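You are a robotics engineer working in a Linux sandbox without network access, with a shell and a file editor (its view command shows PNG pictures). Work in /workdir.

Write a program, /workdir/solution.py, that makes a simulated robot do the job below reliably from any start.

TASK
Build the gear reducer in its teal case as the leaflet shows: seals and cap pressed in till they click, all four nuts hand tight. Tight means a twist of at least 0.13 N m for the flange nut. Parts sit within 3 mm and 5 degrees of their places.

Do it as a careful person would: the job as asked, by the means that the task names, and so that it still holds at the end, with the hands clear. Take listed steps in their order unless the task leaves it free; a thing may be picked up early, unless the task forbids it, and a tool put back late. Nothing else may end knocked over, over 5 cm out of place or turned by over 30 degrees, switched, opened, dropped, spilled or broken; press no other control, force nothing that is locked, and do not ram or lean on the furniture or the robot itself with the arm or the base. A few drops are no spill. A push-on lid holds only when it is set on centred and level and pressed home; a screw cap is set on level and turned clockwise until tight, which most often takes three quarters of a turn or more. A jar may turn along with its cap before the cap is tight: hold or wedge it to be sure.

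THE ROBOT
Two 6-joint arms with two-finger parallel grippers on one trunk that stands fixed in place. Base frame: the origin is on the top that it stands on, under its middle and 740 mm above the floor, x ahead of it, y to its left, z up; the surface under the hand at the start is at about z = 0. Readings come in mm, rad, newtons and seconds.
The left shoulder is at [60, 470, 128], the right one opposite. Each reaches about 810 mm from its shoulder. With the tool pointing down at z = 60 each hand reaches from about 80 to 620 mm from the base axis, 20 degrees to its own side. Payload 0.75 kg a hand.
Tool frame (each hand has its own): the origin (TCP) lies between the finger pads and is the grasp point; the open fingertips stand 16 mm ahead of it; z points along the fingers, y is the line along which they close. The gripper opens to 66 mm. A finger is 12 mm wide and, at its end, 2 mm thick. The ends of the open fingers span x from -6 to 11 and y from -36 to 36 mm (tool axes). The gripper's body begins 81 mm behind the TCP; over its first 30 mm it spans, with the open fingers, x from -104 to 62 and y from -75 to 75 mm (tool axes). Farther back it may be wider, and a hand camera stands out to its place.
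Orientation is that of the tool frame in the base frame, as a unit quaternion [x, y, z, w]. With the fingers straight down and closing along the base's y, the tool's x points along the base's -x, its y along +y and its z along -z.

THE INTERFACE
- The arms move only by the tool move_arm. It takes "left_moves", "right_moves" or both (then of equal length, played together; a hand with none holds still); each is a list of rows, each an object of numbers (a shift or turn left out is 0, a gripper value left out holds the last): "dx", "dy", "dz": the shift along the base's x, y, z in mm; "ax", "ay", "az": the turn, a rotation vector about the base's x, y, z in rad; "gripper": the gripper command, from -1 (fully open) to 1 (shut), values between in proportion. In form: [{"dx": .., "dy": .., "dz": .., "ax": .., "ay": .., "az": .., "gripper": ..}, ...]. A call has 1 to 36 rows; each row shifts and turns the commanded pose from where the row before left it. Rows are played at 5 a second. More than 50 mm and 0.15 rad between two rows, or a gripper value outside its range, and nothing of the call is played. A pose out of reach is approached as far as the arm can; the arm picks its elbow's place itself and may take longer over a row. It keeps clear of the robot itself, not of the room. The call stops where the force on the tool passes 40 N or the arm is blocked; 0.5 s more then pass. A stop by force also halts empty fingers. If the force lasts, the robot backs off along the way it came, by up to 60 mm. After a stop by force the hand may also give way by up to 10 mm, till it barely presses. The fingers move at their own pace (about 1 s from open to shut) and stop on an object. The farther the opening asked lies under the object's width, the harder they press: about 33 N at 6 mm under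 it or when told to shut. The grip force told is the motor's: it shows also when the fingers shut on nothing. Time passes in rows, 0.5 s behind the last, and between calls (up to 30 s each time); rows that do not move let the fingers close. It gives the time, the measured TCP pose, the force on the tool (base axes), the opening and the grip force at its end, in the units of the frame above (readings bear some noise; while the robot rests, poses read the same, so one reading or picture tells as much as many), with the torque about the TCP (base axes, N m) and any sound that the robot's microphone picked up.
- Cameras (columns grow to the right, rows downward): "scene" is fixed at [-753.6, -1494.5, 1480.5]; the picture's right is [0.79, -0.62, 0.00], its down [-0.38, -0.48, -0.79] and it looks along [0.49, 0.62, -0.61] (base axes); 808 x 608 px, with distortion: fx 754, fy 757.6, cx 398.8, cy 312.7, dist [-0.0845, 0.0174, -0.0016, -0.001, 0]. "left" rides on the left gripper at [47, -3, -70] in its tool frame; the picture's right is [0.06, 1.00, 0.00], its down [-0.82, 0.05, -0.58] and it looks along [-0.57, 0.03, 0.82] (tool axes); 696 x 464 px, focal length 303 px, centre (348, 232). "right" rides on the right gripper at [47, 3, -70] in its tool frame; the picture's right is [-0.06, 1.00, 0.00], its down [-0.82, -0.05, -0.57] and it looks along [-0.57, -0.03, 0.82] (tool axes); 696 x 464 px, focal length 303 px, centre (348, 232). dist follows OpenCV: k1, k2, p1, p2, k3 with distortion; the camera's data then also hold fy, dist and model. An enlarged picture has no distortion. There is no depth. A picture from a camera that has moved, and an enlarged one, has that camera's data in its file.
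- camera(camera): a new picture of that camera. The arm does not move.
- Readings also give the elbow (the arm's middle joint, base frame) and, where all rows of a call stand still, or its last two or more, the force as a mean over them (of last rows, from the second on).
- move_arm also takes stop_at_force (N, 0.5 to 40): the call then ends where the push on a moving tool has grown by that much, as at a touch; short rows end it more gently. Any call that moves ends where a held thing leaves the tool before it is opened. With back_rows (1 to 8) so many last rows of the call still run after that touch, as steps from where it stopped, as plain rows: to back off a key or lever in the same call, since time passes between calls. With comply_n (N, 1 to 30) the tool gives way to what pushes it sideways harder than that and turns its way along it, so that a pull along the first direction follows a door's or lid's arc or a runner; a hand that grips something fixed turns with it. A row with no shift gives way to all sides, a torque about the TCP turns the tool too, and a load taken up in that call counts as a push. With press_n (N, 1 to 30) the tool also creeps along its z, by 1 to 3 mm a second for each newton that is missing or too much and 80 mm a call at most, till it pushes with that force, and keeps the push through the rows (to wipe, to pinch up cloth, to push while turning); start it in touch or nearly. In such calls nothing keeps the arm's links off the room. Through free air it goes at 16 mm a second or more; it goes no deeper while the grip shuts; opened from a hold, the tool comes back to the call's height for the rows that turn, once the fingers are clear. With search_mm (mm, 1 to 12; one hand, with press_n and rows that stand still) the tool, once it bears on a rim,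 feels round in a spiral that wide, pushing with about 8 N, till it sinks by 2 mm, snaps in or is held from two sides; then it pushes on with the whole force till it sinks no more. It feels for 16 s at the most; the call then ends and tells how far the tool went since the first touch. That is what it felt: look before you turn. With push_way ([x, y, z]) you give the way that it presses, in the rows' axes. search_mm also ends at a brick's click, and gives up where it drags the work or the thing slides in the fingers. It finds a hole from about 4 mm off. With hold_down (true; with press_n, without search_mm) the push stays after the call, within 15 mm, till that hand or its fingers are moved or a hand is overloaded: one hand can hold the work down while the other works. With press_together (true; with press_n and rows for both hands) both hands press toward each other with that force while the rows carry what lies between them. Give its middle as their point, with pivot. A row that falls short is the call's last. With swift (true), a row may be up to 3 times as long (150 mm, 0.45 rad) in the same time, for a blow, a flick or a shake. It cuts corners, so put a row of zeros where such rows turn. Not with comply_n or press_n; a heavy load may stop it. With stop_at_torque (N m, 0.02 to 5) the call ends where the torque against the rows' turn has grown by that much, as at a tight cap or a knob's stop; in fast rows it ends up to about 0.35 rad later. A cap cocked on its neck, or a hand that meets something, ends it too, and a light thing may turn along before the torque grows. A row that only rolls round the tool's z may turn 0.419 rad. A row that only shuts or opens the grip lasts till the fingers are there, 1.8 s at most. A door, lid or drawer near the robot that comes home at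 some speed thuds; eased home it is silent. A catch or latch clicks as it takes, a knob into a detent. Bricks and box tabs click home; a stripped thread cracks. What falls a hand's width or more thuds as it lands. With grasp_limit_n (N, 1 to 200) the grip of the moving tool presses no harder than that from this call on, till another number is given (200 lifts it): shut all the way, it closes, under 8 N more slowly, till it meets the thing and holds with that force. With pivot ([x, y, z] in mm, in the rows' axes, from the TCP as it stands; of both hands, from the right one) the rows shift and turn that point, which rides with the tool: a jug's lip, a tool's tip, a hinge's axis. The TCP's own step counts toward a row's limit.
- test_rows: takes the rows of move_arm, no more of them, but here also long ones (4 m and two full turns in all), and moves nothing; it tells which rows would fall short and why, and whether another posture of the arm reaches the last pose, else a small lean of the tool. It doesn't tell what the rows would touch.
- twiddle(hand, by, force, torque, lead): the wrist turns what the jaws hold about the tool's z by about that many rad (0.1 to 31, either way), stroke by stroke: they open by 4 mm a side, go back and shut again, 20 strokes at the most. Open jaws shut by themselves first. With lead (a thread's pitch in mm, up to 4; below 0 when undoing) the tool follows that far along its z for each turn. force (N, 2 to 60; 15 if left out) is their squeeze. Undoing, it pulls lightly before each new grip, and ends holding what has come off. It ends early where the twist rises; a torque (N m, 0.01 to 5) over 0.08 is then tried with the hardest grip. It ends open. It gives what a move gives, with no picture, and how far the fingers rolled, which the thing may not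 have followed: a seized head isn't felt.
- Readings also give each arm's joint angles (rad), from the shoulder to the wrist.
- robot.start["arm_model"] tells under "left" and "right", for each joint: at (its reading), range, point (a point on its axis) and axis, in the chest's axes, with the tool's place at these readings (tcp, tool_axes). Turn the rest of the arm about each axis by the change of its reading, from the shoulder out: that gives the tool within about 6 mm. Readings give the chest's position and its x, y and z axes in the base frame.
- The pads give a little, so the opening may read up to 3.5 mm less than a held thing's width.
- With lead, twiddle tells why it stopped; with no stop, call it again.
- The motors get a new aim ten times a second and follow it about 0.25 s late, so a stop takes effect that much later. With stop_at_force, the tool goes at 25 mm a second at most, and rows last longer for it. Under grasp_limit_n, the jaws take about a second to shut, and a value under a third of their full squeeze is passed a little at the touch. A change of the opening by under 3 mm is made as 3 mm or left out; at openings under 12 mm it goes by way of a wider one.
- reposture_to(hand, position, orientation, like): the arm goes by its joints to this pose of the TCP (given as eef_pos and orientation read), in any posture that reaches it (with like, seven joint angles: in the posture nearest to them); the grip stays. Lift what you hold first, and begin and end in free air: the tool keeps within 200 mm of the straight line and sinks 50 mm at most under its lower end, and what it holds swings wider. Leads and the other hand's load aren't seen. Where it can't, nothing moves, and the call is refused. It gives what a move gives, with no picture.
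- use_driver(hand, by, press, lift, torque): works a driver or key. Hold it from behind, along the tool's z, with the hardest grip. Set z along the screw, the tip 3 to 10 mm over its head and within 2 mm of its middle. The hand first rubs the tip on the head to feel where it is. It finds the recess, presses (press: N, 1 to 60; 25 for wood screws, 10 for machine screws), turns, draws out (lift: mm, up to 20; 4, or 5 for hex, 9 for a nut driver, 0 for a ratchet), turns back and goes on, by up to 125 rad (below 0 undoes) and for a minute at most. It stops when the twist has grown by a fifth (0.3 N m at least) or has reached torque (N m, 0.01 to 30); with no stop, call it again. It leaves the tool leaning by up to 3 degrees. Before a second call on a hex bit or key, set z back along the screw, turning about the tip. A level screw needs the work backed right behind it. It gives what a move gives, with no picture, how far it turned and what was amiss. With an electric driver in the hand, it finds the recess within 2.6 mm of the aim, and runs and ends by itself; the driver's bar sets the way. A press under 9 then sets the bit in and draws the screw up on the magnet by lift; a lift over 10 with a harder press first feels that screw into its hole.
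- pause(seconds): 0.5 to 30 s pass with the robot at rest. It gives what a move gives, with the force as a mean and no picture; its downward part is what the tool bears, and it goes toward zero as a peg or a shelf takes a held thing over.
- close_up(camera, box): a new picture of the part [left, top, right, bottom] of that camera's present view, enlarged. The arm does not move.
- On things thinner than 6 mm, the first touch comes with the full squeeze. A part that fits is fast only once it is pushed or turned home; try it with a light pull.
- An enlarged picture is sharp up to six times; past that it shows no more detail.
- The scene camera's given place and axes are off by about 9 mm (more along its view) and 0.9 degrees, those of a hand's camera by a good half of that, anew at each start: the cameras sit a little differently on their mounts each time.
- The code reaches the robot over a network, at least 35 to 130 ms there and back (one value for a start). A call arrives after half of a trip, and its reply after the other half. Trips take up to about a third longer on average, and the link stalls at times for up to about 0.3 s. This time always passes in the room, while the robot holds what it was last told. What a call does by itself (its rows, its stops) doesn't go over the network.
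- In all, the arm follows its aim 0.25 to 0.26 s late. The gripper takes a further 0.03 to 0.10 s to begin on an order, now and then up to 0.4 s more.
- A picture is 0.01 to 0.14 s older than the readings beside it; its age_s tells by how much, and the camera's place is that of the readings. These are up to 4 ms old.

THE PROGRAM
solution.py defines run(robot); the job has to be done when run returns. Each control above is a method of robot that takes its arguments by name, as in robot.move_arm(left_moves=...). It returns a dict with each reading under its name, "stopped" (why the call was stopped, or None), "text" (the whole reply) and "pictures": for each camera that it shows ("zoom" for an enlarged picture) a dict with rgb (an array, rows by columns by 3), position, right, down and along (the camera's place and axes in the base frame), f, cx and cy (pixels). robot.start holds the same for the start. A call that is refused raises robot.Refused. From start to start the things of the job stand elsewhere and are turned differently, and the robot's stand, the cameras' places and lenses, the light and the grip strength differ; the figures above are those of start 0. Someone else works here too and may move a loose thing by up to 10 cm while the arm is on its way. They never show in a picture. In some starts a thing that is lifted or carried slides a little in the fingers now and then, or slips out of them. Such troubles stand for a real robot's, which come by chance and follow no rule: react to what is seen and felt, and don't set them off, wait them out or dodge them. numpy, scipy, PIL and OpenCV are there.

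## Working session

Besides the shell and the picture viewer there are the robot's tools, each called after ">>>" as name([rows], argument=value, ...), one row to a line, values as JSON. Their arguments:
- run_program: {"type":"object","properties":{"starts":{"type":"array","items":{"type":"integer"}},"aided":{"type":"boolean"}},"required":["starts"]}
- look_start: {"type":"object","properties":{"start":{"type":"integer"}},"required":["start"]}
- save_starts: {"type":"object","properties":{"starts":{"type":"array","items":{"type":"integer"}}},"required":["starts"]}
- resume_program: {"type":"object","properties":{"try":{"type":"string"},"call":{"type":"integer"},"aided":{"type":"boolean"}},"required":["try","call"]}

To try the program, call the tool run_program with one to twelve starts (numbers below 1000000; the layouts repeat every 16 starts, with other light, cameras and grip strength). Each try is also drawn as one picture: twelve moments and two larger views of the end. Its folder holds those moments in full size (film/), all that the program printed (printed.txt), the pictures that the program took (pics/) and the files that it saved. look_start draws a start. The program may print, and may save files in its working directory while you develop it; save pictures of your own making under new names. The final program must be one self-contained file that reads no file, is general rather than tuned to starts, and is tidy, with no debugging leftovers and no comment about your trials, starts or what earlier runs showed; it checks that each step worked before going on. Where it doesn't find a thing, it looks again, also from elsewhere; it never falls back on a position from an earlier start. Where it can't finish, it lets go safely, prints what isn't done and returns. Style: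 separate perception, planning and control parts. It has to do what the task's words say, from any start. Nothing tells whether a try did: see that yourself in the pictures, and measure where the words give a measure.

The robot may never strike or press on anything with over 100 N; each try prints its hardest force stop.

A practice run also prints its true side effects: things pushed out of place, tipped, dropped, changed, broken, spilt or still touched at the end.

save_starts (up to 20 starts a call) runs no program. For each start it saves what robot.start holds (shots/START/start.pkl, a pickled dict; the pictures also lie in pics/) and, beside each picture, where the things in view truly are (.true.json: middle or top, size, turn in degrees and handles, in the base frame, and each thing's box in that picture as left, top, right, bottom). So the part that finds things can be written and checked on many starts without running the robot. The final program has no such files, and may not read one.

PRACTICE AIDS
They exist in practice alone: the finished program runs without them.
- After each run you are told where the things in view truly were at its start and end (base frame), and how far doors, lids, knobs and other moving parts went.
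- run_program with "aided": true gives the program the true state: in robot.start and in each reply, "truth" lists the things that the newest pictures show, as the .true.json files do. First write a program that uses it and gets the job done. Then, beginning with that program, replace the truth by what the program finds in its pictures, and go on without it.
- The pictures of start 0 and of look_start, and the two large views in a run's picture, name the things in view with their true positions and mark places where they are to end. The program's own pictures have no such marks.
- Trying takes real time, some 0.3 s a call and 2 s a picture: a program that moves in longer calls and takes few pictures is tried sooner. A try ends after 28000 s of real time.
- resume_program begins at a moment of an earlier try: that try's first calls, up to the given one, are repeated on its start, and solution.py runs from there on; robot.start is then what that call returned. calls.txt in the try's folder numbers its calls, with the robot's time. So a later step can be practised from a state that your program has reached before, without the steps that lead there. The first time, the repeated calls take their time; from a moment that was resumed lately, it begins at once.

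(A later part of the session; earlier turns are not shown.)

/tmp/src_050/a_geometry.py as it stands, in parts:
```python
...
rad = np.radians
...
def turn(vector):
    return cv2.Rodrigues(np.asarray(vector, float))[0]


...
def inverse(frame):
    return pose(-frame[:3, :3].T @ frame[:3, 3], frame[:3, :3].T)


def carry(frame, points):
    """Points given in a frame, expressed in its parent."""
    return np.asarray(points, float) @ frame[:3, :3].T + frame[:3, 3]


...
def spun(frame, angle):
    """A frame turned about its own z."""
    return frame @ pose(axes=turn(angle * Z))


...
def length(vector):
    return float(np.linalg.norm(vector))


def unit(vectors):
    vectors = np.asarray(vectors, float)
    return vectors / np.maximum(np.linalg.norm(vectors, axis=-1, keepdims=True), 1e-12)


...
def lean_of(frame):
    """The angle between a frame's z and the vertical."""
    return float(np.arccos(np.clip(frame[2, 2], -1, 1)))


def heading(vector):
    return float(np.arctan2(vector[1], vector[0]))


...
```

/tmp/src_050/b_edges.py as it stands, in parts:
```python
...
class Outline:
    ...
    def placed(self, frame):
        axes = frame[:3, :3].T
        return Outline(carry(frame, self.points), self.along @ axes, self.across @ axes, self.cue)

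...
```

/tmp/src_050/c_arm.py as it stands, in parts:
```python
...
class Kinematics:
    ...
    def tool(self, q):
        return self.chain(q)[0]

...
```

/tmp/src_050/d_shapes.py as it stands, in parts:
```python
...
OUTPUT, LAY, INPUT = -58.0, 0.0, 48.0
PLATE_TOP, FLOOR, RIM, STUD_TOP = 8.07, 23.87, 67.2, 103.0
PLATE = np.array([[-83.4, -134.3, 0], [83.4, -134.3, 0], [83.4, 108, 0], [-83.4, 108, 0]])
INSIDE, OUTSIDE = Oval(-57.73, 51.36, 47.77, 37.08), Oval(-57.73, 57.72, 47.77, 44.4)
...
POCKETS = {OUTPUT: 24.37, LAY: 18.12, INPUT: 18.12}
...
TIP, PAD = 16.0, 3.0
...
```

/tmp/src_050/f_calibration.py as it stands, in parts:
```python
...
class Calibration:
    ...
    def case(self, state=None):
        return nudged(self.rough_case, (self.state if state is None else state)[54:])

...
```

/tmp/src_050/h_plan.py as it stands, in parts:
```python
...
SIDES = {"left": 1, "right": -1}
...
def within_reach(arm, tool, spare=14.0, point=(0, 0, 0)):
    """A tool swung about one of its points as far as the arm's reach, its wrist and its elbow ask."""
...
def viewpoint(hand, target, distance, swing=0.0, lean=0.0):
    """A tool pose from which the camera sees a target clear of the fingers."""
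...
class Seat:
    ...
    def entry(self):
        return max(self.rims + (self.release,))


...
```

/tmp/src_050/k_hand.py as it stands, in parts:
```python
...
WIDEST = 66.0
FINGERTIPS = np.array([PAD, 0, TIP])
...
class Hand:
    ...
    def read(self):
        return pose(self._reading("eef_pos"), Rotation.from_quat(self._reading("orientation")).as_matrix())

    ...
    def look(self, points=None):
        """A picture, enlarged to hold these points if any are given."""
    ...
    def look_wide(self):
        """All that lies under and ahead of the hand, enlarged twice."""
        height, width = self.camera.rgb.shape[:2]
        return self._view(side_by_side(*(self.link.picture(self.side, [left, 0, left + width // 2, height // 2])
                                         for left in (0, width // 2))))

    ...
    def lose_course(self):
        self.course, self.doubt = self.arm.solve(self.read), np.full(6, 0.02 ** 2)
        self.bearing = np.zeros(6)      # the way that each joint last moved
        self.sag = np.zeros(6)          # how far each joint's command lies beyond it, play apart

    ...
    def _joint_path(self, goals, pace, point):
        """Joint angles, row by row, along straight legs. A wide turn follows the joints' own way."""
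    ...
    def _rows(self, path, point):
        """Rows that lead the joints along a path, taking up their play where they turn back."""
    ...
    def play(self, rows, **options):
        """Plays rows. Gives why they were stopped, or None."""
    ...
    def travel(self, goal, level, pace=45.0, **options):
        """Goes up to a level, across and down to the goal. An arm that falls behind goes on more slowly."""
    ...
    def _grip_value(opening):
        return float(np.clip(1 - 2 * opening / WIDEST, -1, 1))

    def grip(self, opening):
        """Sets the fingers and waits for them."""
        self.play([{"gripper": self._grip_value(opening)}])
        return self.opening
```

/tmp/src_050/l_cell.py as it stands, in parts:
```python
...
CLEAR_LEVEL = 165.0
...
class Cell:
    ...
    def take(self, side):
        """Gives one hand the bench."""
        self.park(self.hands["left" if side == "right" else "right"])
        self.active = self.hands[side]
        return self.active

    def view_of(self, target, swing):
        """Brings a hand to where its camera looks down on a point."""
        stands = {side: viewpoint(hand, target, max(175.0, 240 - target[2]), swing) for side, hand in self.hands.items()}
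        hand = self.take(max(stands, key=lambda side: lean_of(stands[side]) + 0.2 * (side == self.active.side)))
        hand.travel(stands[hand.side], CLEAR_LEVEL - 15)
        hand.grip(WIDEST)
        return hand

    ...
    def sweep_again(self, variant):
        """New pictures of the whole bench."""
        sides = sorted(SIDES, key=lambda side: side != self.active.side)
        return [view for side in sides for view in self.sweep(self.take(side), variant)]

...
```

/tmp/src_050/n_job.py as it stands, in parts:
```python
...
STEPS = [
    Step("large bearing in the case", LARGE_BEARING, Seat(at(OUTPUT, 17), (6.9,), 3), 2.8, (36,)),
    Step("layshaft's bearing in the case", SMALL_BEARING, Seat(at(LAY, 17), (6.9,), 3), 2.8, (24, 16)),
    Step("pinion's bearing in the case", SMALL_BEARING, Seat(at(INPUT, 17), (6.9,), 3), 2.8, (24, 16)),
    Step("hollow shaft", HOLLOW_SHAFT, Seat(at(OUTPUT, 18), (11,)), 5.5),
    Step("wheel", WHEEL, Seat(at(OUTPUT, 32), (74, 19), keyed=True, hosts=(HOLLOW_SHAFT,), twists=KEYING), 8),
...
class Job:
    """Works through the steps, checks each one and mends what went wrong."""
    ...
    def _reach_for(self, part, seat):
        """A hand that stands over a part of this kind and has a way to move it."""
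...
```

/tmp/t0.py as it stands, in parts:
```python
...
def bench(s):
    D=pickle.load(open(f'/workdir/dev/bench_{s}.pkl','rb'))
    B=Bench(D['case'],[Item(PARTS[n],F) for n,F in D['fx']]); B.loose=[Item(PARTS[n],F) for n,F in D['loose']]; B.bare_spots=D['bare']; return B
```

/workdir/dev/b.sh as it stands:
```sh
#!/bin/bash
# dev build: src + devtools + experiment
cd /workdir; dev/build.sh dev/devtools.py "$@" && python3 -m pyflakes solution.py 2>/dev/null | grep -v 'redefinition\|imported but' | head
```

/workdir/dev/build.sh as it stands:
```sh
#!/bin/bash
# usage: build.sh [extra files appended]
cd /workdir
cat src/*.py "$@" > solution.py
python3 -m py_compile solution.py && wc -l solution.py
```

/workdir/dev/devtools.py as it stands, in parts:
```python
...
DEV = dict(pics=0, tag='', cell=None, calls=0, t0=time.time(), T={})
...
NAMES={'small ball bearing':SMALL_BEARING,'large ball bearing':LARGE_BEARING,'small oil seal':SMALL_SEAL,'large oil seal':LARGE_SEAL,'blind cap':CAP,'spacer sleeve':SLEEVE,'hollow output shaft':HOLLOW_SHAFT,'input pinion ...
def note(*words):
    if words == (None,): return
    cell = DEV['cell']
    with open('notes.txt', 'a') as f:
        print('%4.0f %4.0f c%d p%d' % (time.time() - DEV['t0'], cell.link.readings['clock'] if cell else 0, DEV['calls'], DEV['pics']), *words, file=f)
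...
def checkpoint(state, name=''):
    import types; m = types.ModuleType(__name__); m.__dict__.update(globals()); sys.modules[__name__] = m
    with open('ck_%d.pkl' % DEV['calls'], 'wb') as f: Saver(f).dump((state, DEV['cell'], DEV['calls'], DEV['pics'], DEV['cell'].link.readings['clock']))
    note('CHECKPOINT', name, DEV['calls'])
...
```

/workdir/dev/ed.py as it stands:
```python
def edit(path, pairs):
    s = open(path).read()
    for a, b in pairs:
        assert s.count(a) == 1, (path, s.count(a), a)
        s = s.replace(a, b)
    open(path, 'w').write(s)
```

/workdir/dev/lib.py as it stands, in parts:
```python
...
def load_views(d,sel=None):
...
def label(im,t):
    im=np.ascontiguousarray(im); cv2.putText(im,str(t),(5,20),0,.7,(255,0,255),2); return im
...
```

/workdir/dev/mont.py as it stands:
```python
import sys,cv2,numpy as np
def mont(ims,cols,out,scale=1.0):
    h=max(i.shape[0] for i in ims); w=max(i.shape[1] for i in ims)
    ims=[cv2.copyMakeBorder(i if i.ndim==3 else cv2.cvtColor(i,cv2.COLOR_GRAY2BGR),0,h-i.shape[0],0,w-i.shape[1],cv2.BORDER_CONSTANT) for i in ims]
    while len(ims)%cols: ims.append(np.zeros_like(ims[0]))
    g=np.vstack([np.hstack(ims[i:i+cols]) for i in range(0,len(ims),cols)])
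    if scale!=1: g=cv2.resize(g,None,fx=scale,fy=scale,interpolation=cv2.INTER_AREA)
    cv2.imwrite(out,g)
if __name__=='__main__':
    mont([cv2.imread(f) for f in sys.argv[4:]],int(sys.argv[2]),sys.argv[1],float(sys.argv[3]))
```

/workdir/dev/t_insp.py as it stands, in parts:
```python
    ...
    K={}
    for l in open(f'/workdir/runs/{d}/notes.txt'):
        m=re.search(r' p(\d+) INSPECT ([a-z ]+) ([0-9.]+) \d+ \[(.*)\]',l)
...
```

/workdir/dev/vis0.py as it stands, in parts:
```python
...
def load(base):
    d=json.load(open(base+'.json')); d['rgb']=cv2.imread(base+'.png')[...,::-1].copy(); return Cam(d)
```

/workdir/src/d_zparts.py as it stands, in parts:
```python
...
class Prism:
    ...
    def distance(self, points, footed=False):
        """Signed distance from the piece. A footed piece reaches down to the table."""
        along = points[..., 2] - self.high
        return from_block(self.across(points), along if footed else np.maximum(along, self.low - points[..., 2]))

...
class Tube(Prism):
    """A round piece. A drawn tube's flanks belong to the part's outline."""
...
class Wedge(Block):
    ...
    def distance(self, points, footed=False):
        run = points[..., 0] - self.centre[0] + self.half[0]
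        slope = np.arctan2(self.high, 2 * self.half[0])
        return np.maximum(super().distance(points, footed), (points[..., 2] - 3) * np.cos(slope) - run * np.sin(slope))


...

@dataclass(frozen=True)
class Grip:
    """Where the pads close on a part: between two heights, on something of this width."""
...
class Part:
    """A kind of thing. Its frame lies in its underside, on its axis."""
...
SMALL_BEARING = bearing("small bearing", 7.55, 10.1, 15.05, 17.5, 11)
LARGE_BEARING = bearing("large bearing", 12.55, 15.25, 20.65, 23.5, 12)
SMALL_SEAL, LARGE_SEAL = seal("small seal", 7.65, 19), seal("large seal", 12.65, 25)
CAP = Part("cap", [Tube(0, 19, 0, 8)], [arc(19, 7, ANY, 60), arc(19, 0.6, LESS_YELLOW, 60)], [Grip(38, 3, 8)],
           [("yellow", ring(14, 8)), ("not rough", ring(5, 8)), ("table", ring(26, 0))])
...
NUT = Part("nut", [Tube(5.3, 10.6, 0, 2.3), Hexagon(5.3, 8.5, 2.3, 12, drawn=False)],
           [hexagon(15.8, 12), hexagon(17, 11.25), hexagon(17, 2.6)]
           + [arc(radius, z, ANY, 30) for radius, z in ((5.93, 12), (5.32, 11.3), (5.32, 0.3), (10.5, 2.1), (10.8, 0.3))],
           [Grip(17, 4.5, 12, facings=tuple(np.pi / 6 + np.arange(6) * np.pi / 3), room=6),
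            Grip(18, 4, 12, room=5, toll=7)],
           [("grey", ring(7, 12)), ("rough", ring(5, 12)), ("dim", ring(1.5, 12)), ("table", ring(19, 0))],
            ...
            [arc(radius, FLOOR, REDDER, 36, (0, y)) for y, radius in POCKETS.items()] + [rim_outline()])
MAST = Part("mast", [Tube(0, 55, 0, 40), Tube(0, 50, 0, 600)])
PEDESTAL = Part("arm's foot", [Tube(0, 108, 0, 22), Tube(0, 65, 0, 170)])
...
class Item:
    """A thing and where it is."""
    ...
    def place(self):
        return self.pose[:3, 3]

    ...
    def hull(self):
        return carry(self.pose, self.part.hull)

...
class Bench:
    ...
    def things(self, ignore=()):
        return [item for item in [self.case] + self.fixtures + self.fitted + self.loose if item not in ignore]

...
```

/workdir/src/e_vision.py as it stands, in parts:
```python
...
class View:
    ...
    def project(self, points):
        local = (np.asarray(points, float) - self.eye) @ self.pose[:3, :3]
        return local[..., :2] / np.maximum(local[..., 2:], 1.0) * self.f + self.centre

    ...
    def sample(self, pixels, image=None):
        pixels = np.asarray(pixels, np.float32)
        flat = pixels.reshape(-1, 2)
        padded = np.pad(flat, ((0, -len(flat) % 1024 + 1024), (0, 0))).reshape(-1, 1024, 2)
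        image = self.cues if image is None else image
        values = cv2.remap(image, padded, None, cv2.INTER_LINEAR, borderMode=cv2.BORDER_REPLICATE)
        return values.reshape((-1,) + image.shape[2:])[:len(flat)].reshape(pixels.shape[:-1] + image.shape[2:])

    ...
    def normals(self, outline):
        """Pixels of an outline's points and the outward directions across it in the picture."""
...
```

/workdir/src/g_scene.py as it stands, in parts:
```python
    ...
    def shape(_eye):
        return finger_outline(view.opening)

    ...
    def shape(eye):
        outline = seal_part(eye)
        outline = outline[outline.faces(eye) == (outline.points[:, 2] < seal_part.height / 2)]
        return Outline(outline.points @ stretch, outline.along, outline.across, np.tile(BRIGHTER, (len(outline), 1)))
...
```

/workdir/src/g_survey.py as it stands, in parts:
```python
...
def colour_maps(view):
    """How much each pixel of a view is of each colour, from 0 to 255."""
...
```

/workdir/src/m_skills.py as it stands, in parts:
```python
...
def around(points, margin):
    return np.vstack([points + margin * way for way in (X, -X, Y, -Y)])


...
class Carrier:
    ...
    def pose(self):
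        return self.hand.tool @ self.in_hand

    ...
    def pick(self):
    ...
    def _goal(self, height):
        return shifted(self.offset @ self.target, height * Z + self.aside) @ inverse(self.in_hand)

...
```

```bash
cd /workdir; cat dev/lib.py dev/t_first.py; python dev/t_first.py 051; cat src/f_calibration.py | grep -v '^$' | head -90
```

```text
import sys,pickle,time,glob,json; sys.path.insert(0,'/workdir/dev')
for f in sorted(glob.glob('/workdir/src/*.py')): exec(compile(open(f).read(),f,'exec'))
from mont import mont
np.set_printoptions(precision=2,suppress=True,linewidth=200)
def draw(v,shape,F,col=(0,255,255),im=None,k=1):
    if im is None: im=cv2.resize(v.rgb[...,::-1],None,fx=k,fy=k,interpolation=cv2.INTER_CUBIC)
    for u in v.project(seen_outline(v,shape,F).points): cv2.circle(im,tuple((((u+.5)*k-.5)*16).astype(int)),14,col,-1,cv2.LINE_AA,4)
    return im
def oldview(e):
    h=e['hand']; r=e['r']
    return View(e['pic'],h,pose(r[h+'_eef_pos'],Rotation.from_quat(r[h+'_orientation']).as_matrix()),r[h+'_gripper_width'])
def deg(d): return np.r_[d[:3],np.degrees(d[3:])]
def note(*a): print(*a)
def load_views(d,sel=None):
    out=[]
    with open(f'/workdir/runs/{d}/views.pkl','rb') as f:
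        while True:
            try: e=pickle.load(f)
            except EOFError: break
            if sel and not sel(e): continue
            R=e['read']; v=View(dict(rgb=cv2.imdecode(e['jpg'],1),f=e['f'],cx=e['centre'][0],cy=e['centre'][1],position=R[:3,3],right=R[:3,0],down=R[:3,1],along=R[:3,2]),e['side'],e['tool_read'],e['opening'])
            v.pose,v.tool,v.e=e['pose'],e['tool'],e
            for c in finger_hulls(v.opening): v.hide(carry(v.tool,c),int(v.f/60))
            out.append(v)
    return out
def load_cal(d):
    s=pickle.load(open('/workdir/shots/0/start.pkl','rb'))
    C=Calibration({h:Kinematics(s['arm_model'][h],np.array([0,0,128.])) for h in SIDES}); C.state,C.covariance,C.rough_case=pickle.load(open(f'/workdir/runs/{d}/cal.pkl','rb')); return C
def label(im,t):
    im=np.ascontiguousarray(im); cv2.putText(im,str(t),(5,20),0,.7,(255,0,255),2); return im
NAMES={'small ball bearing':SMALL_BEARING,'large ball bearing':LARGE_BEARING,'small oil seal':SMALL_SEAL,'large oil seal':LARGE_SEAL,'blind cap':CAP,'spacer sleeve':SLEEVE,'hollow output shaft':HOLLOW_SHAFT,'input pinion shaft':PINION,'layshaft gear':LAYSHAFT,'bronze output wheel':WHEEL,'green gasket':GASKET,'gear case cover':COVER,'flange nut':NUT}
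def true_items(d):
    L=[]
    for (n,c),t in pickle.load(open(f'/workdir/runs/{d}/truth.pkl','rb')).items():
        p=NAMES.get(n)
        if p is None or any(i.part is p and length(i.t['centre'][:2]-np.array(c[:2]))<20 for i in L): continue
        F=pose([c[0],c[1],t['foot_top_z'][0]],turn(Z*rad(t['yaw']+(90 if p in (GASKET,COVER) else -90))))
        L.append(Item(p,F@pose([0,12*(p in (GASKET,COVER)),0]))); L[-1].t=t
    return L
def sweep_views(d):
    C=load_cal(d)
    if d.startswith('028'):
        T=load_views(d,lambda e:e['n']<=10 or 14<=e['n']<=25); V=[]
        for a,b in zip(T[::2],T[1::2]):
            R=a.read; v=View(side_by_side(dict(rgb=a.rgb,f=a.f,cx=a.centre[0],cy=a.centre[1],position=R[:3,3],right=R[:3,0],down=R[:3,1],along=R[:3,2]),dict(rgb=b.rgb)),a.side,a.tool_read,a.opening); v.e=a.e; V.append(v)
    else: V=load_views(d,lambda e:e['tag']=='round' and e['f']>500 and len(e['jpg'])>0 and e.get('wide'))
    return C,[C.place(v) for v in V]
import re,glob,sys,numpy as np,collections
np.set_printoptions(precision=2,suppress=True)
R=collections.defaultdict(list); E=collections.defaultdict(list)
for f in sorted(sum((glob.glob(f'/workdir/runs/{p}*/notes.txt') for p in sys.argv[1:]),[])):
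    first=False
    for l in open(f):
        m=re.search(r'CHECKPOINT (.*) \d+',l)
        if m: step=m.group(1)
        m=re.search(r'PLAN ([a-z ]+) \[[^\]]*\] \w+ ([\d.]+) \[([^\]]*)\]',l)
        if m: part=m.group(1); first=float(m.group(2))==0; lean=float(m.group(3).split()[0])
        m=re.search(r'p(\d+) in hand ([\d.]+) (\d+) \[([^\]]*)\]',l)
        if m and first: R[part].append(np.array(m.group(4).split(),float)); first=False
        m=re.search(r'ENTERED (\d+)',l)
        if m: E[step[:3] if step.startswith('nut') else step].append(int(m.group(1)))
for p,L in R.items(): L=np.array(L); print('%-14s n=%3d median'%(p,len(L)),np.median(L,0),'mad',(1.48*np.median(abs(L-np.median(L,0)),0)))
for p,L in E.items(): print('%-34s'%p,'n',len(L),'first try %.2f'%np.mean(np.array(L)==0),sorted(L)[-6:])
small bearing  n= 23 median [-0.46 -0.03  0.1   0.02 -1.    0.01] mad [0.21 0.28 0.38 0.15 0.27 0.06]
hollow shaft   n=  7 median [ 0.13  0.01  0.11 -0.08 -0.02  0.  ] mad [0.31 0.4  0.18 0.33 0.27 0.01]
wheel          n=  7 median [ 0.12 -0.07  0.65 -0.07  0.11  0.01] mad [0.28 0.31 0.44 0.18 0.41 0.16]
sleeve         n=  8 median [-0.28 -0.04 -0.01  0.05 -0.52  0.01] mad [0.32 0.07 0.35 0.05 0.18 0.03]
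layshaft       n=  7 median [ 0.05  0.14  0.32 -0.07 -0.01 -0.04] mad [0.13 0.16 0.37 0.24 0.13 0.07]
input pinion   n=  8 median [-0.2  -0.5   0.27  0.14  0.02 -0.1 ] mad [0.26 0.9  0.55 0.19 0.36 0.33]
gasket         n=  7 median [ 0.52 -0.4   0.84 -0.02 -0.13  0.01] mad [0.21 0.28 0.37 0.78 0.03 0.47]
cover          n=  7 median [ 0.09 -0.28  0.03 -0.11 -0.28 -0.14] mad [0.24 0.19 0.25 0.12 0.3  0.1 ]
large bearing  n=  7 median [-0.24 -0.18  0.04 -0.01 -0.35  0.  ] mad [0.37 0.36 0.04 0.13 0.16 0.13]
small seal     n=  7 median [-0.28 -0.04  0.15  0.1   0.29  0.01] mad [0.03 0.24 0.21 0.21 0.3  0.13]
cap            n=  9 median [-0.32 -0.09  0.21  0.02 -0.76  0.02] mad [0.31 0.22 0.25 0.03 0.34 0.06]
large seal     n=  9 median [-0.53 -0.13  0.38 -0.15  0.11 -0.1 ] mad [0.16 0.15 0.36 0.31 0.12 0.15]
nut            n= 28 median [ 0.03 -0.11  0.03  0.01 -0.2  -0.07] mad [0.3  0.25 0.16 0.08 0.19 0.4 ]
large bearing in the case          n 8 first try 0.88 [0, 0, 0, 0, 0, 1]
layshaft's bearing in the case     n 7 first try 1.00 [0, 0, 0, 0, 0, 0]
pinion's bearing in the case       n 7 first try 1.00 [0, 0, 0, 0, 0, 0]
hollow shaft                       n 7 first try 1.00 [0, 0, 0, 0, 0, 0]
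wheel                              n 7 first try 0.71 [0, 0, 0, 0, 1, 1]
sleeve                             n 7 first try 1.00 [0, 0, 0, 0, 0, 0]
layshaft                           n 7 first try 0.57 [0, 0, 0, 1, 1, 1]
input pinion                       n 7 first try 0.43 [0, 0, 1, 1, 1, 1]
cover                              n 7 first try 1.00 [0, 0, 0, 0, 0, 0]
large bearing in the cover         n 7 first try 1.00 [0, 0, 0, 0, 0, 0]
layshaft's bearing in the cover    n 7 first try 1.00 [0, 0, 0, 0, 0, 0]
pinion's bearing in the cover      n 7 first try 0.86 [0, 0, 0, 0, 0, 1]
small seal                         n 7 first try 0.86 [0, 0, 0, 0, 0, 2]
large seal                         n 7 first try 1.00 [0, 0, 0, 0, 0, 0]
nut                                n 28 first try 0.96 [0, 0, 0, 0, 0, 1]
# ======================================================================================
# PERCEPTION: calibration
# ======================================================================================
class Calibration:
    """One Gaussian over each arm's reading errors, its camera's mount and the case's pose.
    An arm has 27 numbers: six joint offsets, a shift and a turn of the tool, a shift that grows
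    with the tool's place, and a shift and a turn of the camera on the tool.
    """
    ARM = np.r_[rad([0.8, 0.4, 0.4, 2.5, 1.8, 1.5]), [4.0] * 3, rad([0.3] * 3), [0.004] * 9, [5.0] * 3, rad([0.4] * 3)]
    CASE = np.r_[60.0, 60.0, 0.05, rad([0.02, 0.02, 20.0])]
    SPANS = {"left": slice(0, 27), "right": slice(27, 54)}
    MIDDLE = np.array([330.0, 0.0, 170.0])
    def __init__(self, arms):
        self.arms = arms
        self.scale = np.r_[self.ARM, self.ARM, self.CASE]
        self.state, self.covariance = np.zeros(60), np.diag(self.scale ** 2)
        self.rough_case = np.eye(4)
    def _numbers(self, side, state):
        return (self.state if state is None else state)[self.SPANS[side]]
    def case(self, state=None):
        return nudged(self.rough_case, (self.state if state is None else state)[54:])
    def tool(self, side, read, state=None):
        """Where a tool truly is when it is read at this pose."""
        arm, numbers = self.arms[side], self._numbers(side, state)
        q = arm.solve(read)
        step = difference(arm.tool(q + numbers[:6]), arm.tool(q)) + numbers[6:12]
        step[:3] += numbers[12:21].reshape(3, 3) @ (read[:3, 3] - self.MIDDLE)
        return nudged(read, step)
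    def reading_for(self, side, tool):
        """What the tool's pose will read when it truly is at this pose."""
        read = tool
        for _ in range(3):
            read = nudged(read, difference(tool, self.tool(side, read)))
        return read
    def mount(self, view, state=None):
        return nudged(inverse(view.tool_read) @ view.read, self._numbers(view.side, state)[21:])
    def camera(self, view, state=None):
        return self.tool(view.side, view.tool_read, state) @ self.mount(view, state)
    def place(self, view):
        """Gives a hand camera's view the best known poses, and marks what its fingers cover."""
        view.tool, view.pose = self.tool(view.side, view.tool_read), self.camera(view)
        view.hidden[:] = 0
        for corners in finger_hulls(view.opening):
            view.hide(carry(view.tool, corners), int(view.f / 60))
        return view
    def learn_case(self, view, fit):
        assumed = view.pose
        return self._learn(lambda state: assumed @ inverse(self.camera(view, state)) @ self.case(state),
                           fit, spread(0.2, 0.06))
    def learn_fingers(self, view, fit):
        assumed = view.pose
        return self._learn(lambda state: assumed @ inverse(self.mount(view, state)), fit, spread(0.3, 0.1))
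    def _learn(self, predict, fit, floor):
        """An iterated Kalman step. A fit that is far off the prediction is left out."""
        noise = fit.spread(spread(50, 20)) + floor
        state = self.state
        for _ in range(2):
            expected = predict(state)
            slopes = np.array([difference(predict(state + 0.01 * size * axis), expected) / (0.01 * size)
                               for size, axis in zip(self.scale, np.eye(60))]).T
            miss = difference(fit.pose, expected) + slopes @ (state - self.state)
            weight = np.linalg.inv(slopes @ self.covariance @ slopes.T + noise)
            gain = self.covariance @ slopes.T @ weight
            state = self.state + gain @ miss
        if miss @ weight @ miss > 45:
            return False
        self.state, self.covariance = state, self.covariance - gain @ slopes @ self.covariance
        return True
```

```bash
cd /workdir; cat dev/short.py; for s in 1009 1013; do grep CHECKPOINT runs/051_start$s/notes.txt | awk '{$1=$2=$3=$4=$5="";printf "%s;",$0}' | sed 's/  */ /g'; echo; done; cat dev/resume.txt; python - <<'E'
import json
t=json.load(open('/workdir/shots/3/pics/000_scene.true.json'))
t=t if isinstance(t,list) else t.get('things',t)
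for x in t:
    if 'lay' in x['name'] or 'nut' in x['name']: print(x); 
E
```

```text
STOP = 'nut 1'
 large bearing in the case 80; layshaft's bearing in the case 120; pinion's bearing in the case 146; hollow shaft 174; wheel 209; sleeve 256; layshaft 286; input pinion 318; gasket 356; cover 392; large bearing in the cover 420; layshaft's bearing in the cover 464; pinion's bearing in the cover 491; small seal 525; cap 577; large seal 667; nut 1 708; nut 2 830; nut 3 1091; nut 4 1182;
 large bearing in the case 80; layshaft's bearing in the case 108; pinion's bearing in the case 134; hollow shaft 198; wheel 226; sleeve 264; layshaft 292; input pinion 331; gasket 375; cover 426; large bearing in the cover 459; layshaft's bearing in the cover 505; pinion's bearing in the cover 568; small seal 600; cap 643; large seal 681; nut 1 719; nut 2 814; nut 3 1099; nut 4 1214;
/workdir/runs/020_start9/ck_318.pkl
{'name': 'layshaft gear', 'centre': [564.0, -378.0, 27.0], 'size': [72.0, 72.0, 68.0], 'yaw': -90.0, 'tilt': 50, 'foot_top_z': [-29.0, 83.0], 'box': [555, 381, 590, 416]}
```

```bash
cd /workdir; cat > dev/x_drop.py <<'E'

def truths(part=None):
    return [t for t in DEV.get('now') or [] if part is None or NAMES.get(t['name']) is part]
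def force_drop(carrier, where):
    hand = carrier.hand
    carrier.target = spun(carrier.seat.pose, carrier.spin)
    goal = carrier._goal(0)
    hang = max((tool[2, 3] - carry(tool @ carrier.in_hand, carrier.part.hull)[:, 2].min() for tool in (hand.tool, goal)))
    level = CLEAR_LEVEL - TIP + hang
    way = unit((where - carrier.item.place) * (1, 1, 0))
    over = lambda s: within_reach(hand.arm, pose(np.r_[(where + s * way + (goal[:3, 3] - carrier.target[:3, 3]))[:2], level], goal[:3, :3]))
    hand.travel(over(-60), level, pace=35)
    rows = hand._rows(hand._joint_path([over(30)], 30, FINGERTIPS), FINGERTIPS) + [{"dz": 0.0}] * 4
    rows[min(2, len(rows) - 1)]["gripper"] = hand._grip_value(carrier.grip.width + 10)
    try: hand.play(rows)
    except Slipped: pass
    hand.lose_course()
    note('DROPPED', carrier.part.name, where.round())
def round_case(cell):
    views = []
    for side in sorted(SIDES, key=lambda side: side != cell.active.side):
        hand = cell.take(side)
        for swing in (-2.2, 0, 2.2):
            hand.travel(viewpoint(hand, carry(cell.case, [0, -12, 40]), 270, swing), CLEAR_LEVEL, opening=WIDEST)
            views.append(hand.look_wide())
    return views
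def drop_on_case(job, part, rng, span=(55, 85)):
    step = next(s for s in job.todo if s.part is part)
    seat = replace(step.seat, pose=job.bench.case.pose @ step.seat.pose, hosts=tuple(item for item in job.bench.fitted if item.part in step.seat.hosts))
    carrier = job._reach_for(part, seat)
    carrier.pick(); job.bench.loose.remove(carrier.item)
    where = carry(job.bench.case.pose, np.r_[rng.uniform(-1, 1, 2) * span + (0, -12), 0])
    force_drop(carrier, where)
    DEV['tag'] = 'drop ' + part.name; DEV['T'] = {}
    round_case(job.cell)
    note('TRUTH', [(t['name'], (np.array(t['centre']) - job.bench.case.place).round().tolist(), t['tilt']) for t in DEV['T'].values() if NAMES.get(t['name']) is part])
    checkpoint(job, 'dropped')
def drop_on_table(job, part, rng):
    step = next(s for s in job.todo if s.part is part)
    seat = replace(step.seat, pose=job.bench.case.pose @ step.seat.pose, hosts=tuple(item for item in job.bench.fitted if item.part in step.seat.hosts))
    carrier = job._reach_for(part, seat)
    spots = [p for p, bare in job.bench.bare_spots if bare > 50 and 180 < p[0] < 450 and length(p - carrier.hand.arm.shoulder) < 540 and p[1] < 330]
    carrier.pick(); job.bench.loose.remove(carrier.item)
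    where = spots[rng.integers(len(spots))]
    force_drop(carrier, where)
    DEV['tag'] = 'table ' + part.name
    hand = job.cell.view_of(where, 0); hand.look()
    known = [i.place for i in job.bench.loose if i.part is part] + job.gone
    new = [t for t in truths(part) if all(length((np.array(t['centre']) - k)[:2]) > 8 for k in known)]
    note('LANDED', [(np.array(t['centre']) - where, t['tilt']) for t in new])
    for t in new[:1]:
        hand = job.cell.view_of(np.array(t['centre']), 0); hand.look(around(np.array([t['centre']]), 25))
        if t['tilt'] < 10: job.bench.loose.append(Item(part, pose(np.array(t['centre']) * (1, 1, 0))))
        else: job.gone.append(np.array(t['centre']))
def build(job):
    rng = np.random.default_rng(1); job.gone = []
    for kind, part in PLAN_OF_DROPS():
        try: (drop_on_table if kind == 't' else drop_on_case)(job, part, rng)
        except Trouble as trouble: note('TROUBLE', repr(trouble))
    DEV['tag'] = 'final'
    job.cell.sweep_again(1)
    checkpoint(job, 'final')
Job.build = build
def PLAN_OF_DROPS():
    return [('t', NUT)] * 5 + [('t', CAP), ('t', SMALL_SEAL)] + [('c', p) for p in (NUT, SMALL_BEARING, SMALL_SEAL, CAP, LARGE_BEARING, NUT, LARGE_SEAL, SMALL_BEARING, NUT)]
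E
dev/b.sh dev/x_drop.py; echo /workdir/runs/051_start1009/ck_420.pkl > dev/resume.txt; tail -3 runs/051_start1009/calls.txt; sed -n 418,422p runs/051_start1009/calls.txt
```

```text
2880 solution.py
1395 2151.0 s camera
1396 2151.2 s close_up
1397 2154.4 s move_arm
418 556.1 s move_arm
419 556.2 s camera
420 556.3 s close_up
421 559.8 s move_arm
422 562.1 s move_arm
```

>>> resume_program(try="051_start1009", call=420, aided=true)

```text
start 1009: the program ran to its end; ended at 1117 s after 352 calls; force stops 0; side effects: none; picture: runs/052_start1009/film.png
truly, at the start (base frame, mm): small ball bearing middle [218.0, -321.0, 6.0], turned -48.0 degrees; small ball bearing middle [91.0, -186.0, 6.0], turned 10.0 degrees; small ball bearing middle [231.0, 17.0, 6.0], turned -39.0 degrees; small ball bearing middle [77.0, -124.0, 6.0], turned -49.0 degrees; large ball bearing middle [297.0, -187.0, 6.0], turned 86.0 degrees; hollow output shaft middle [264.0, -429.0, 44.0], turned 69.0 degrees; input pinion shaft middle [577.0, -307.0, 52.0], turned 108.0 degrees; layshaft gear middle [415.0, -478.0, 34.0], turned 163.0 degrees; bronze output wheel middle [181.0, 151.0, 13.0], turned -154.0 degrees; spacer sleeve middle [231.0, -53.0, 8.0], turned -171.0 degrees; green gasket middle [305.0, 344.0, 11.0], turned -90.0 degrees; gear case cover middle [475.0, 251.0, 12.0], turned -90.0 degrees; small oil seal middle [299.0, -252.0, 4.0], turned -109.0 degrees; blind cap middle [393.0, -191.0, 4.0], turned 27.0 degrees; large oil seal middle [417.0, -311.0, 4.0], turned 18.0 degrees; flange nut middle [107.0, 3.0, 6.0], turned 139.0 degrees
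truly, at the end (base frame, mm): small ball bearing middle [452.0, -12.0, 81.0], turned 81.0 degrees; large ball bearing middle [259.0, 26.0, 6.0], turned 19.0 degrees; small ball bearing middle [452.0, -50.0, 81.0], turned -85.0 degrees; hollow output shaft middle [410.0, -70.0, 62.0], turned 109.0 degrees; input pinion shaft middle [410.0, 36.0, 70.0], turned 160.0 degrees; layshaft gear middle [410.0, -12.0, 52.0], turned -130.0 degrees; green gasket middle [410.0, -23.0, 69.0], turned -90.0 degrees; gear case cover middle [410.0, -24.0, 81.0], turned -90.0 degrees; small oil seal middle [385.0, 2.0, 92.0], turned 163.0 degrees; blind cap middle [376.0, -23.0, 93.0], turned 70.0 degrees; large oil seal middle [412.0, -67.0, 104.0], turned 14.0 degrees; flange nut middle [364.0, -386.0, 6.0], turned -130.0 degrees; flange nut middle [291.0, 159.0, 6.0], turned 61.0 degrees; flange nut middle [331.0, -486.0, 6.0], turned -130.0 degrees; flange nut middle [235.0, -490.0, 6.0], turned 170.0 degrees; torch middle [670.0, 420.0, 22.0], turned -65.0 degrees
built
```

```bash
cd /workdir; grep -E "DROPPED|LANDED|TRUTH|TROUBLE|CHECK|>>" runs/052_start1009/notes.txt | sed 's/  */ /g' | cut -c1-220
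```

```text
 679 581 c434 p149 >> None heard: thud
 679 581 c434 p149 DROPPED nut [ 240. -500. 0.]
 682 585 c437 p150 LANDED []
 708 605 c449 p152 >> None heard: thud
 708 605 c449 p152 DROPPED nut [ 330. -500. 0.]
 712 609 c452 p153 LANDED [(array([-223., 503., 6.]), 0)]
 744 641 c470 p156 >> None heard: thud
 744 641 c470 p156 DROPPED nut [300. 160. 0.]
 746 644 c473 p157 LANDED []
 774 671 c486 p159 >> None heard: thud
 774 671 c486 p159 DROPPED nut [ 360. -380. 0.]
 777 674 c489 p160 LANDED []
 781 679 c492 p161 TROUBLE Missing('the nut is not where it was')
 797 698 c505 p163 >> None heard: thud
 797 698 c505 p163 DROPPED cap [ 210. -230. 0.]
 799 701 c508 p164 LANDED [(array([5., 4., 4.]), 0)]
 820 720 c523 p167 >> None heard: thud
 820 720 c523 p167 DROPPED small seal [ 210. -560. 0.]
 826 726 c526 p168 LANDED [(array([-7., 27., 4.]), 0)]
 835 733 c532 p170 TROUBLE Missing('the nut is not where it was')
 862 753 c545 p172 DROPPED small bearing [467. -58. -0.]
 902 787 c564 p184 TRUTH [('small ball bearing', [-8.0, 2.0, 23.0], 0), ('small ball bearing', [34.0, 2.0, 81.0], 180), ('small ball bearing', [-8.0, 50.0, 23.0], 0), ('small ball bearing', [-341.0, -110.0, 6.0], 0)]
 902 787 c564 p184 CHECKPOINT dropped 564
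 929 811 c577 p186 DROPPED small seal [409. 29. 0.]
 956 842 c596 p198 TRUTH [('small oil seal', [-25.0, 15.0, 96.0], 0)]
 956 842 c596 p198 CHECKPOINT dropped 596
 983 865 c609 p200 DROPPED cap [408. -18. 0.]
1022 898 c628 p212 TRUTH [('blind cap', [-35.0, -13.0, 92.0], 52)]
1022 898 c628 p212 CHECKPOINT dropped 628
1050 921 c641 p214 DROPPED large bearing [365. 16. 0.]
1091 957 c660 p226 TRUTH [('large ball bearing', [-159.0, 40.0, 6.0], 0), ('large ball bearing', [-8.0, -56.0, 23.0], 0)]
1091 957 c660 p226 CHECKPOINT dropped 660
1100 967 c664 p227 TROUBLE Missing('the nut is not where it was')
1124 986 c676 p229 DROPPED large seal [422. -55. -0.]
1161 1020 c695 p241 TRUTH [('large oil seal', [1.0, -65.0, 105.0], 28)]
1161 1020 c695 p241 CHECKPOINT dropped 695
1189 1042 c708 p243 DROPPED small bearing [450. -59. -0.]
1227 1076 c727 p255 TRUTH [('small ball bearing', [-8.0, 2.0, 23.0], 0), ('small ball bearing', [34.0, 2.0, 81.0], 180), ('small ball bearing', [-8.0, 50.0, 23.0], 0), ('small ball bearing', [34.0, -36.0, 81.0], 0)]
1227 1076 c727 p255 CHECKPOINT dropped 727
1237 1085 c731 p256 TROUBLE Missing('the nut is not where it was')
1283 1116 c771 p282 CHECKPOINT final 771
```

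```bash
cd /workdir; cat > dev/t_v.py <<'E'
exec(open('/workdir/dev/lib.py').read())
d=sys.argv[1]; a,b=map(int,sys.argv[2].split('-')); k=float(sys.argv[3]) if len(sys.argv)>3 else 0.6
V=load_views(d,lambda e:a<=e['n']<=b)
ims=[]
for v in V:
    c=v.project(carry(v.e['case'],[0,-12,40])); x=int(np.clip(c[0]-348,0,v.rgb.shape[1]-696))
    ims.append(label(v.rgb[:,x:x+696,::-1].copy(),v.e['n']))
cols=3
while len(ims)%cols: ims.append(ims[0]*0)
cv2.imwrite('/workdir/pics/a.png',cv2.resize(np.vstack([np.hstack(ims[i:i+cols]) for i in range(0,len(ims),cols)]),None,fx=k,fy=k,interpolation=cv2.INTER_AREA))
E
rm -f pics/a.png; python dev/t_v.py 052_start1009 244-255 0.85
```

```text
(no output)
```

View /workdir/pics/a.png

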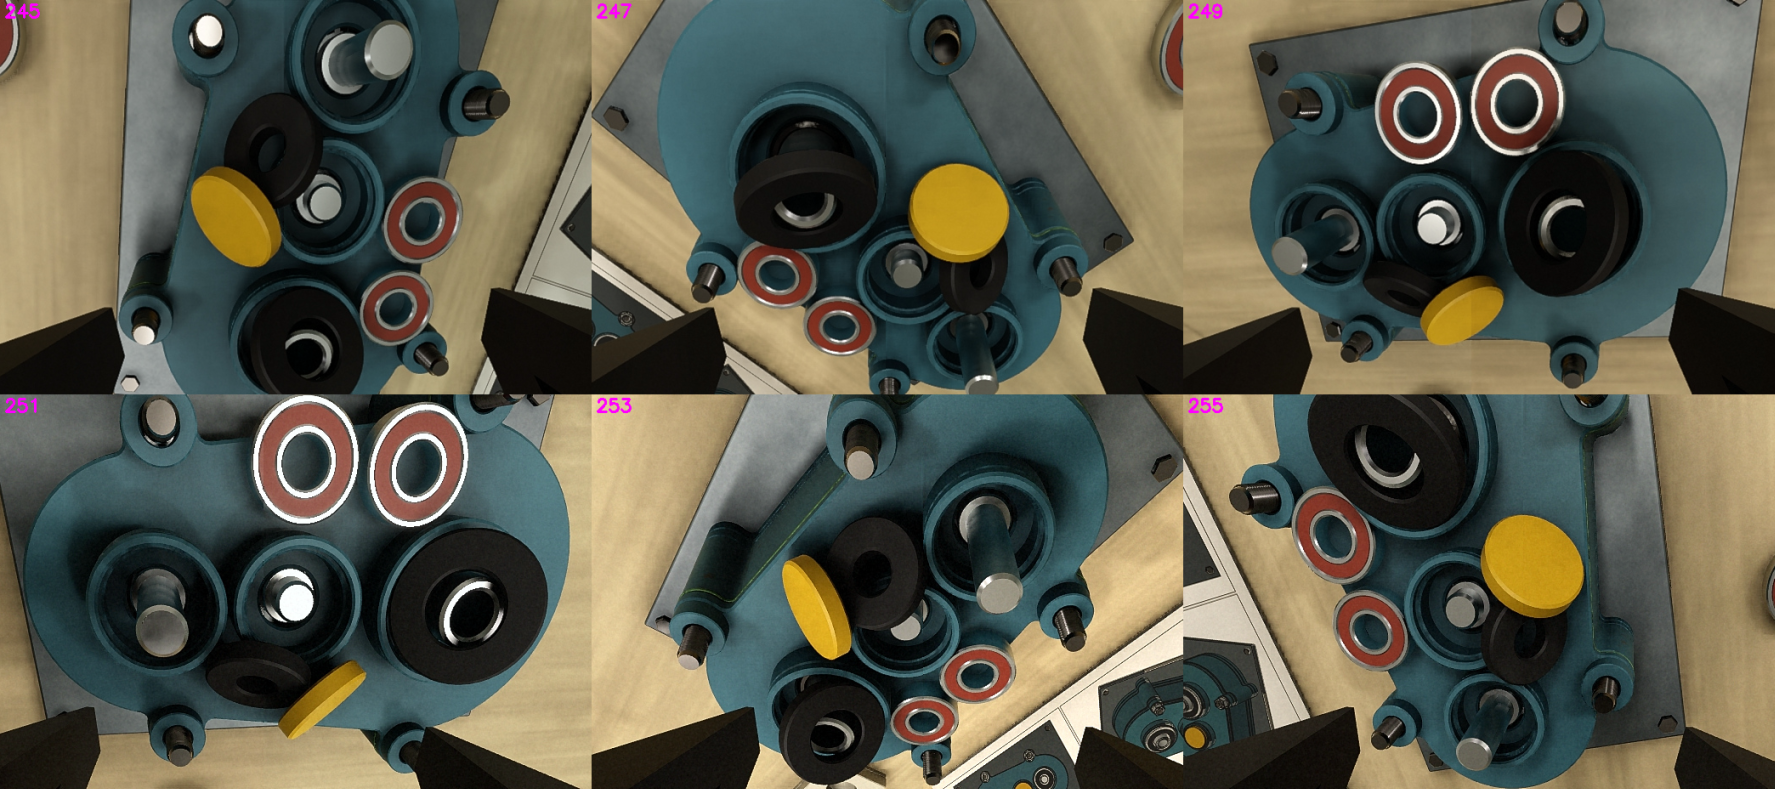

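```bash
cd /workdir; rm -rf /tmp/src_051; cp -r src /tmp/src_051; cat > src/g_tstrays.py <<'E'

# ======================================================================================
# PERCEPTION: finding a part that has fallen on other things
# ======================================================================================


class Relief:
    """The heights of the things round a place, and the poses in which a part may come to rest on them."""

    def __init__(self, bench, middle, half, cell):
        steps = np.arange(-half, half + 1, cell)
        self.middle, self.cell = middle, cell
        self.places = np.dstack([*np.meshgrid(middle[0] + steps, middle[1] + steps, indexing="ij"), np.zeros((len(steps),) * 2)])
        self.heights = np.zeros(self.places.shape[:2], np.float32)
        for item in [Item(CASE_FLOOR, bench.case.pose)] + [item for item in bench.things() if item.upright]:
            local = carry(inverse(item.pose), self.places)
            for piece in item.part.pieces:
                self.heights = np.maximum(self.heights, np.float32((piece.across(local) < 0) * (item.place[2] + piece.high)))

    def _touching(self, body):
        """For each place, the height at which a body's origin stands when it is lowered there until it touches."""
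        cells = np.round(body[:, :2] / self.cell).astype(int)
        order = np.argsort(body[:, 2])
        underside = order[np.unique(cells[order], axis=0, return_index=True)[1]]
        rim, size = abs(cells).max(), len(self.heights)
        padded, highest = np.pad(self.heights, rim), np.full(self.heights.shape, -np.inf, np.float32)
        for (row, column), z in zip(cells[underside] + rim, np.float32(body[underside, 2])):
            np.maximum(highest, padded[row:row + size, column:column + size] - z, out=highest)
        return highest

    def rests(self, part):
        """For each attitude of a part, the places of its origin at which its middle lies about as low as it can."""
        middle = part.height / 2 * Z
        reach = np.linalg.norm(part.hull - middle, axis=1).max()
        body = box_grid(part.hull.min(0), part.hull.max(0), self.cell / 1.5)
        depth = part.distance(body)
        body = body[(depth < -0.5) & (depth > -0.5 - self.cell)] - middle
        step = np.clip(4.5 / reach, rad(6), rad(12))
        attitudes = [turn(spin * Z) @ turn(tilt * Y) for tilt in np.arange(0, rad(103), step)
                     for spin in np.linspace(0, 2 * np.pi, int(2 * np.pi * np.sin(tilt) / step) + 1, endpoint=False)]
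        heights = np.array([self._touching(body @ axes.T) + 1 for axes in attitudes])
        span = np.ones((2 * int(reach / self.cell) + 1,) * 2)
        uneven = cv2.dilate(self.heights, span) - cv2.erode(self.heights, span)
        limit = np.where(cv2.dilate(self.heights, span) > 0, heights.min(0) + np.minimum(1 + uneven / 3, 6), -1)
        for axes, height in zip(attitudes, heights):
            low = height <= limit
            yield axes, self.places[low] + height[low, None] * Z - axes @ middle


def box_grid(low, high, pitch):
    return np.stack(np.meshgrid(*(np.linspace(a + 0.6, b - 0.6, int((b - a) / pitch) + 2) for a, b in zip(low, high))), -1).reshape(-1, 3)


class Glance:
    """A view reduced to the run of its edges and to one colour, for trying a part in very many poses."""

    def __init__(self, view, colour, middle):
        self.view, self.middle = view, middle
        blur = 0.9 * view.f / length(middle - view.eye)
        cues = cv2.GaussianBlur(view.cues, (0, 0), 0.4 * blur) * np.float32([0.7, 1.5, 1.5])
        across, down = (cv2.Sobel(cues, cv2.CV_32F, *way) * blur / 8 for way in ((1, 0), (0, 1)))
        tensor = cv2.GaussianBlur(np.dstack([across ** 2 - down ** 2, 2 * across * down, across ** 2 + down ** 2])
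                                  .reshape(*cues.shape[:2], 3, 3).sum(-1), (0, 0), blur)
        shade = cv2.pyrUp(colour_maps(view)[colour]) / np.float32(255)
        self.field = np.dstack([tensor[..., :2] / (tensor[..., 2:] + 0.001), shade]) * (view.hidden == 0)[..., None]
        self.field[[0, -1]] = self.field[:, [0, -1]] = 0

    def scores(self, part, axes, origins):
        """How well a part's edges and colour fit with its origin at each of many places."""
        view, frame = self.view, pose(self.middle, axes)
        outline = part(carry(inverse(frame), view.eye))
        outline = outline[np.linspace(0, len(outline) - 1, 32).astype(int)]
        across, down = view.normals(outline.placed(frame))[1].T
        points = np.vstack([outline.points, part.swatches[0][1]]) @ axes.T
        local = np.float32((origins - view.eye) @ view.pose[:3, :3])[:, None] + np.float32(points @ view.pose[:3, :3])
        values = view.sample(local[..., :2] / local[..., 2:] * np.float32(view.f) + np.float32(view.centre), self.field)
        edges = values[:, :32, 0] @ (across ** 2 - down ** 2) + values[:, :32, 1] @ (2 * across * down)
        return edges / 32 * (0.3 + 0.7 * values[:, 32:, 2].mean(1))


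def stray_proposals(views, bench, part, middle, half, count):
    """The resting poses round a place at which a part's edges and colour fit best, all well apart."""
    relief = Relief(bench, middle, half, 2.0 if part.height < 30 else 3.0)
    glances = [Glance(view, part.swatches[0][0], middle) for view in views]
    best = []
    for axes, origins in relief.rests(part):
        if len(origins):
            scores = np.sort([glance.scores(part, axes, origins) for glance in glances], axis=0)[-3:].mean(0)
            best += [(scores[index], pose(origins[index], axes)) for index in np.argsort(-scores)[:40]]
    chosen = []
    for score, frame in sorted(best, key=lambda entry: -entry[0]):
        if all(np.linalg.norm(carry(frame - other, [0 * Z, 25 * Z]), axis=1).max() > 9 for _, other in chosen):
            chosen.append((score, frame))
        if len(chosen) == count:
            break
    return chosen
E
python - <<'E'
exec(open('/workdir/dev/ed.py').read())
edit('/workdir/src/d_zparts.py',[('MAST = Part("mast"','''CASE_FLOOR = Part("case's floor", [Floor(0, FLOOR)] + [Tube(0, radius + 2, 0, POCKET_FLOOR, (0, y)) for y, radius in POCKETS.items()])
MAST = Part("mast"'''),
('''@dataclass(frozen=True)
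class Grip:''','''class Floor(Wall):
    """A piece that fills the case but for its pockets."""

    def across(self, points):
        pockets = [radius - np.hypot(points[..., 0], points[..., 1] - y) for y, radius in POCKETS.items()]
        return np.max([OUTSIDE.distance(points), *pockets], axis=0)


@dataclass(frozen=True)
class Grip:''')])
edit('/workdir/src/d_shapes.py',[('PLATE_TOP, FLOOR, RIM, STUD_TOP = 8.07, 23.87, 67.2, 103.0','PLATE_TOP, POCKET_FLOOR, FLOOR, RIM, STUD_TOP = 8.07, 17.0, 23.87, 67.2, 103.0')])
E
cat >> dev/lib.py <<'E'
class _Stub:
    pass
class _Loader(pickle.Unpickler):
    def persistent_load(self, k):
        P={v.name: v for v in list(globals().values()) if isinstance(v, Part)}
        return None if k[0]=='link' else STEPS[k[1]] if k[0]=='step' else P[k[1]] if k[0]=='part' else [*P[k[1]].grips,*P[k[1]].side_grips][k[2]]
    def find_class(self,m,n): return globals()[n] if n in globals() and not m.startswith('numpy') else super().find_class(m,n)
def load_ck(d,n):
    with open(f'/workdir/runs/{d}/ck_{n}.pkl','rb') as f: return _Loader(f).load()
E
cat > dev/t_stray.py <<'E'
exec(open('/workdir/dev/lib.py').read())
import re
P={v.name: v for v in list(globals().values()) if isinstance(v, Part)}
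d=sys.argv[1]; ims=[]
for l in open(f'/workdir/runs/{d}/notes.txt'):
    m=re.search(r'DROPPED ([a-z ]+) \[',l)
    if m: part=P[m.group(1)]
    if 'TRUTH' in l: tr=l[l.index('TRUTH'):].strip()
    m=re.search(r'p(\d+) CHECKPOINT dropped (\d+)',l)
    if m and (len(sys.argv)<3 or m.group(2) in sys.argv[2:]):
        p=int(m.group(1)); job=load_ck(d,m.group(2))[0]; b=job.bench
        V=load_views(d,lambda e:p-12<e['n']<=p)
        t=time.time(); C=stray_proposals(V,b,part,carry(b.case.pose,[0,-12,60]),170,6)
        print(m.group(2),part.name,'%.1fs'%(time.time()-t),tr[:200])
        for s,F in C: print('   %.2f'%s,(Item(part,F).middle-b.case.place).round(),round(np.degrees(lean_of(F))),round(np.degrees(heading(F[:3,2]))))
E
python dev/t_stray.py 052_start1009
```

```text
564 small bearing 8.0s TRUTH [('small ball bearing', [-8.0, 2.0, 23.0], 0), ('small ball bearing', [34.0, 2.0, 81.0], 180), ('small ball bearing', [-8.0, 50.0, 23.0], 0), ('small ball bearing', [-341.0, -110.0, 6.0], 0)]
   0.96 [42. -0. 81.] 0 0
   0.67 [42. -2. 86.] 24 -28
   0.65 [34. -0. 96.] 12 0
   0.60 [38. -0. 92.] 48 -172
   0.59 [38.  2. 92.] 24 0
   0.54 [38. -0. 93.] 60 152
596 small seal 7.9s TRUTH [('small oil seal', [-25.0, 15.0, 96.0], 0)]
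   0.77 [-18.  12.  97.] 0 0
   0.69 [-18.  14. 101.] 24 138
   0.62 [-16.  12. 101.] 24 -28
   0.57 [-18.  10. 101.] 24 -166
   0.56 [ -4. -60. 112.] 12 -154
   0.55 [-18.  12. 101.] 48 157
628 cap 8.7s TRUTH [('blind cap', [-35.0, -13.0, 92.0], 52)]
   0.92 [-28. -16.  92.] 48 -125
   0.75 [-28. -14.  92.] 36 -160
   0.69 [-28. -16.  97.] 36 -100
   0.65 [-28. -16.  95.] 12 -154
   0.54 [-30. -16.  94.] 60 -152
   0.54 [-28. -18.  95.] 72 -112
660 large bearing 9.1s TRUTH [('large ball bearing', [-159.0, 40.0, 6.0], 0), ('large ball bearing', [-8.0, -56.0, 23.0], 0)]
   0.37 [32. -2. 95.] 32 -20
   0.34 [70. -6. 32.] 64 163
   0.33 [30.  2. 95.] 32 20
   0.32 [76. 10. 18.] 11 51
   0.32 [76. -8. 14.] 0 0
   0.30 [38. -0. 90.] 32 0
695 large seal 10.2s TRUTH [('large oil seal', [1.0, -65.0, 105.0], 28)]
   0.68 [ 10. -68. 106.] 31 -40
   0.50 [  8. -68. 109.] 10 -51
   0.49 [  0. -58.  97.] 0 0
   0.44 [ -8. -42. 110.] 10 154
   0.42 [  8. -70. 109.] 31 -80
   0.41 [ 0.  6. 97.] 0 0
727 small bearing 8.4s TRUTH [('small ball bearing', [-8.0, 2.0, 23.0], 0), ('small ball bearing', [34.0, 2.0, 81.0], 180), ('small ball bearing', [-8.0, 50.0, 23.0], 0), ('small ball bearing', [34.0, -36.0, 81.0], 0)]
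   0.95 [42. -0. 81.] 0 0
   0.94 [ 42. -38.  81.] 0 0
   0.67 [42. -2. 86.] 24 -28
   0.66 [ 40. -36.  92.] 48 -157
   0.64 [34. -2. 96.] 12 0
   0.64 [ 42. -36.  87.] 24 28
```

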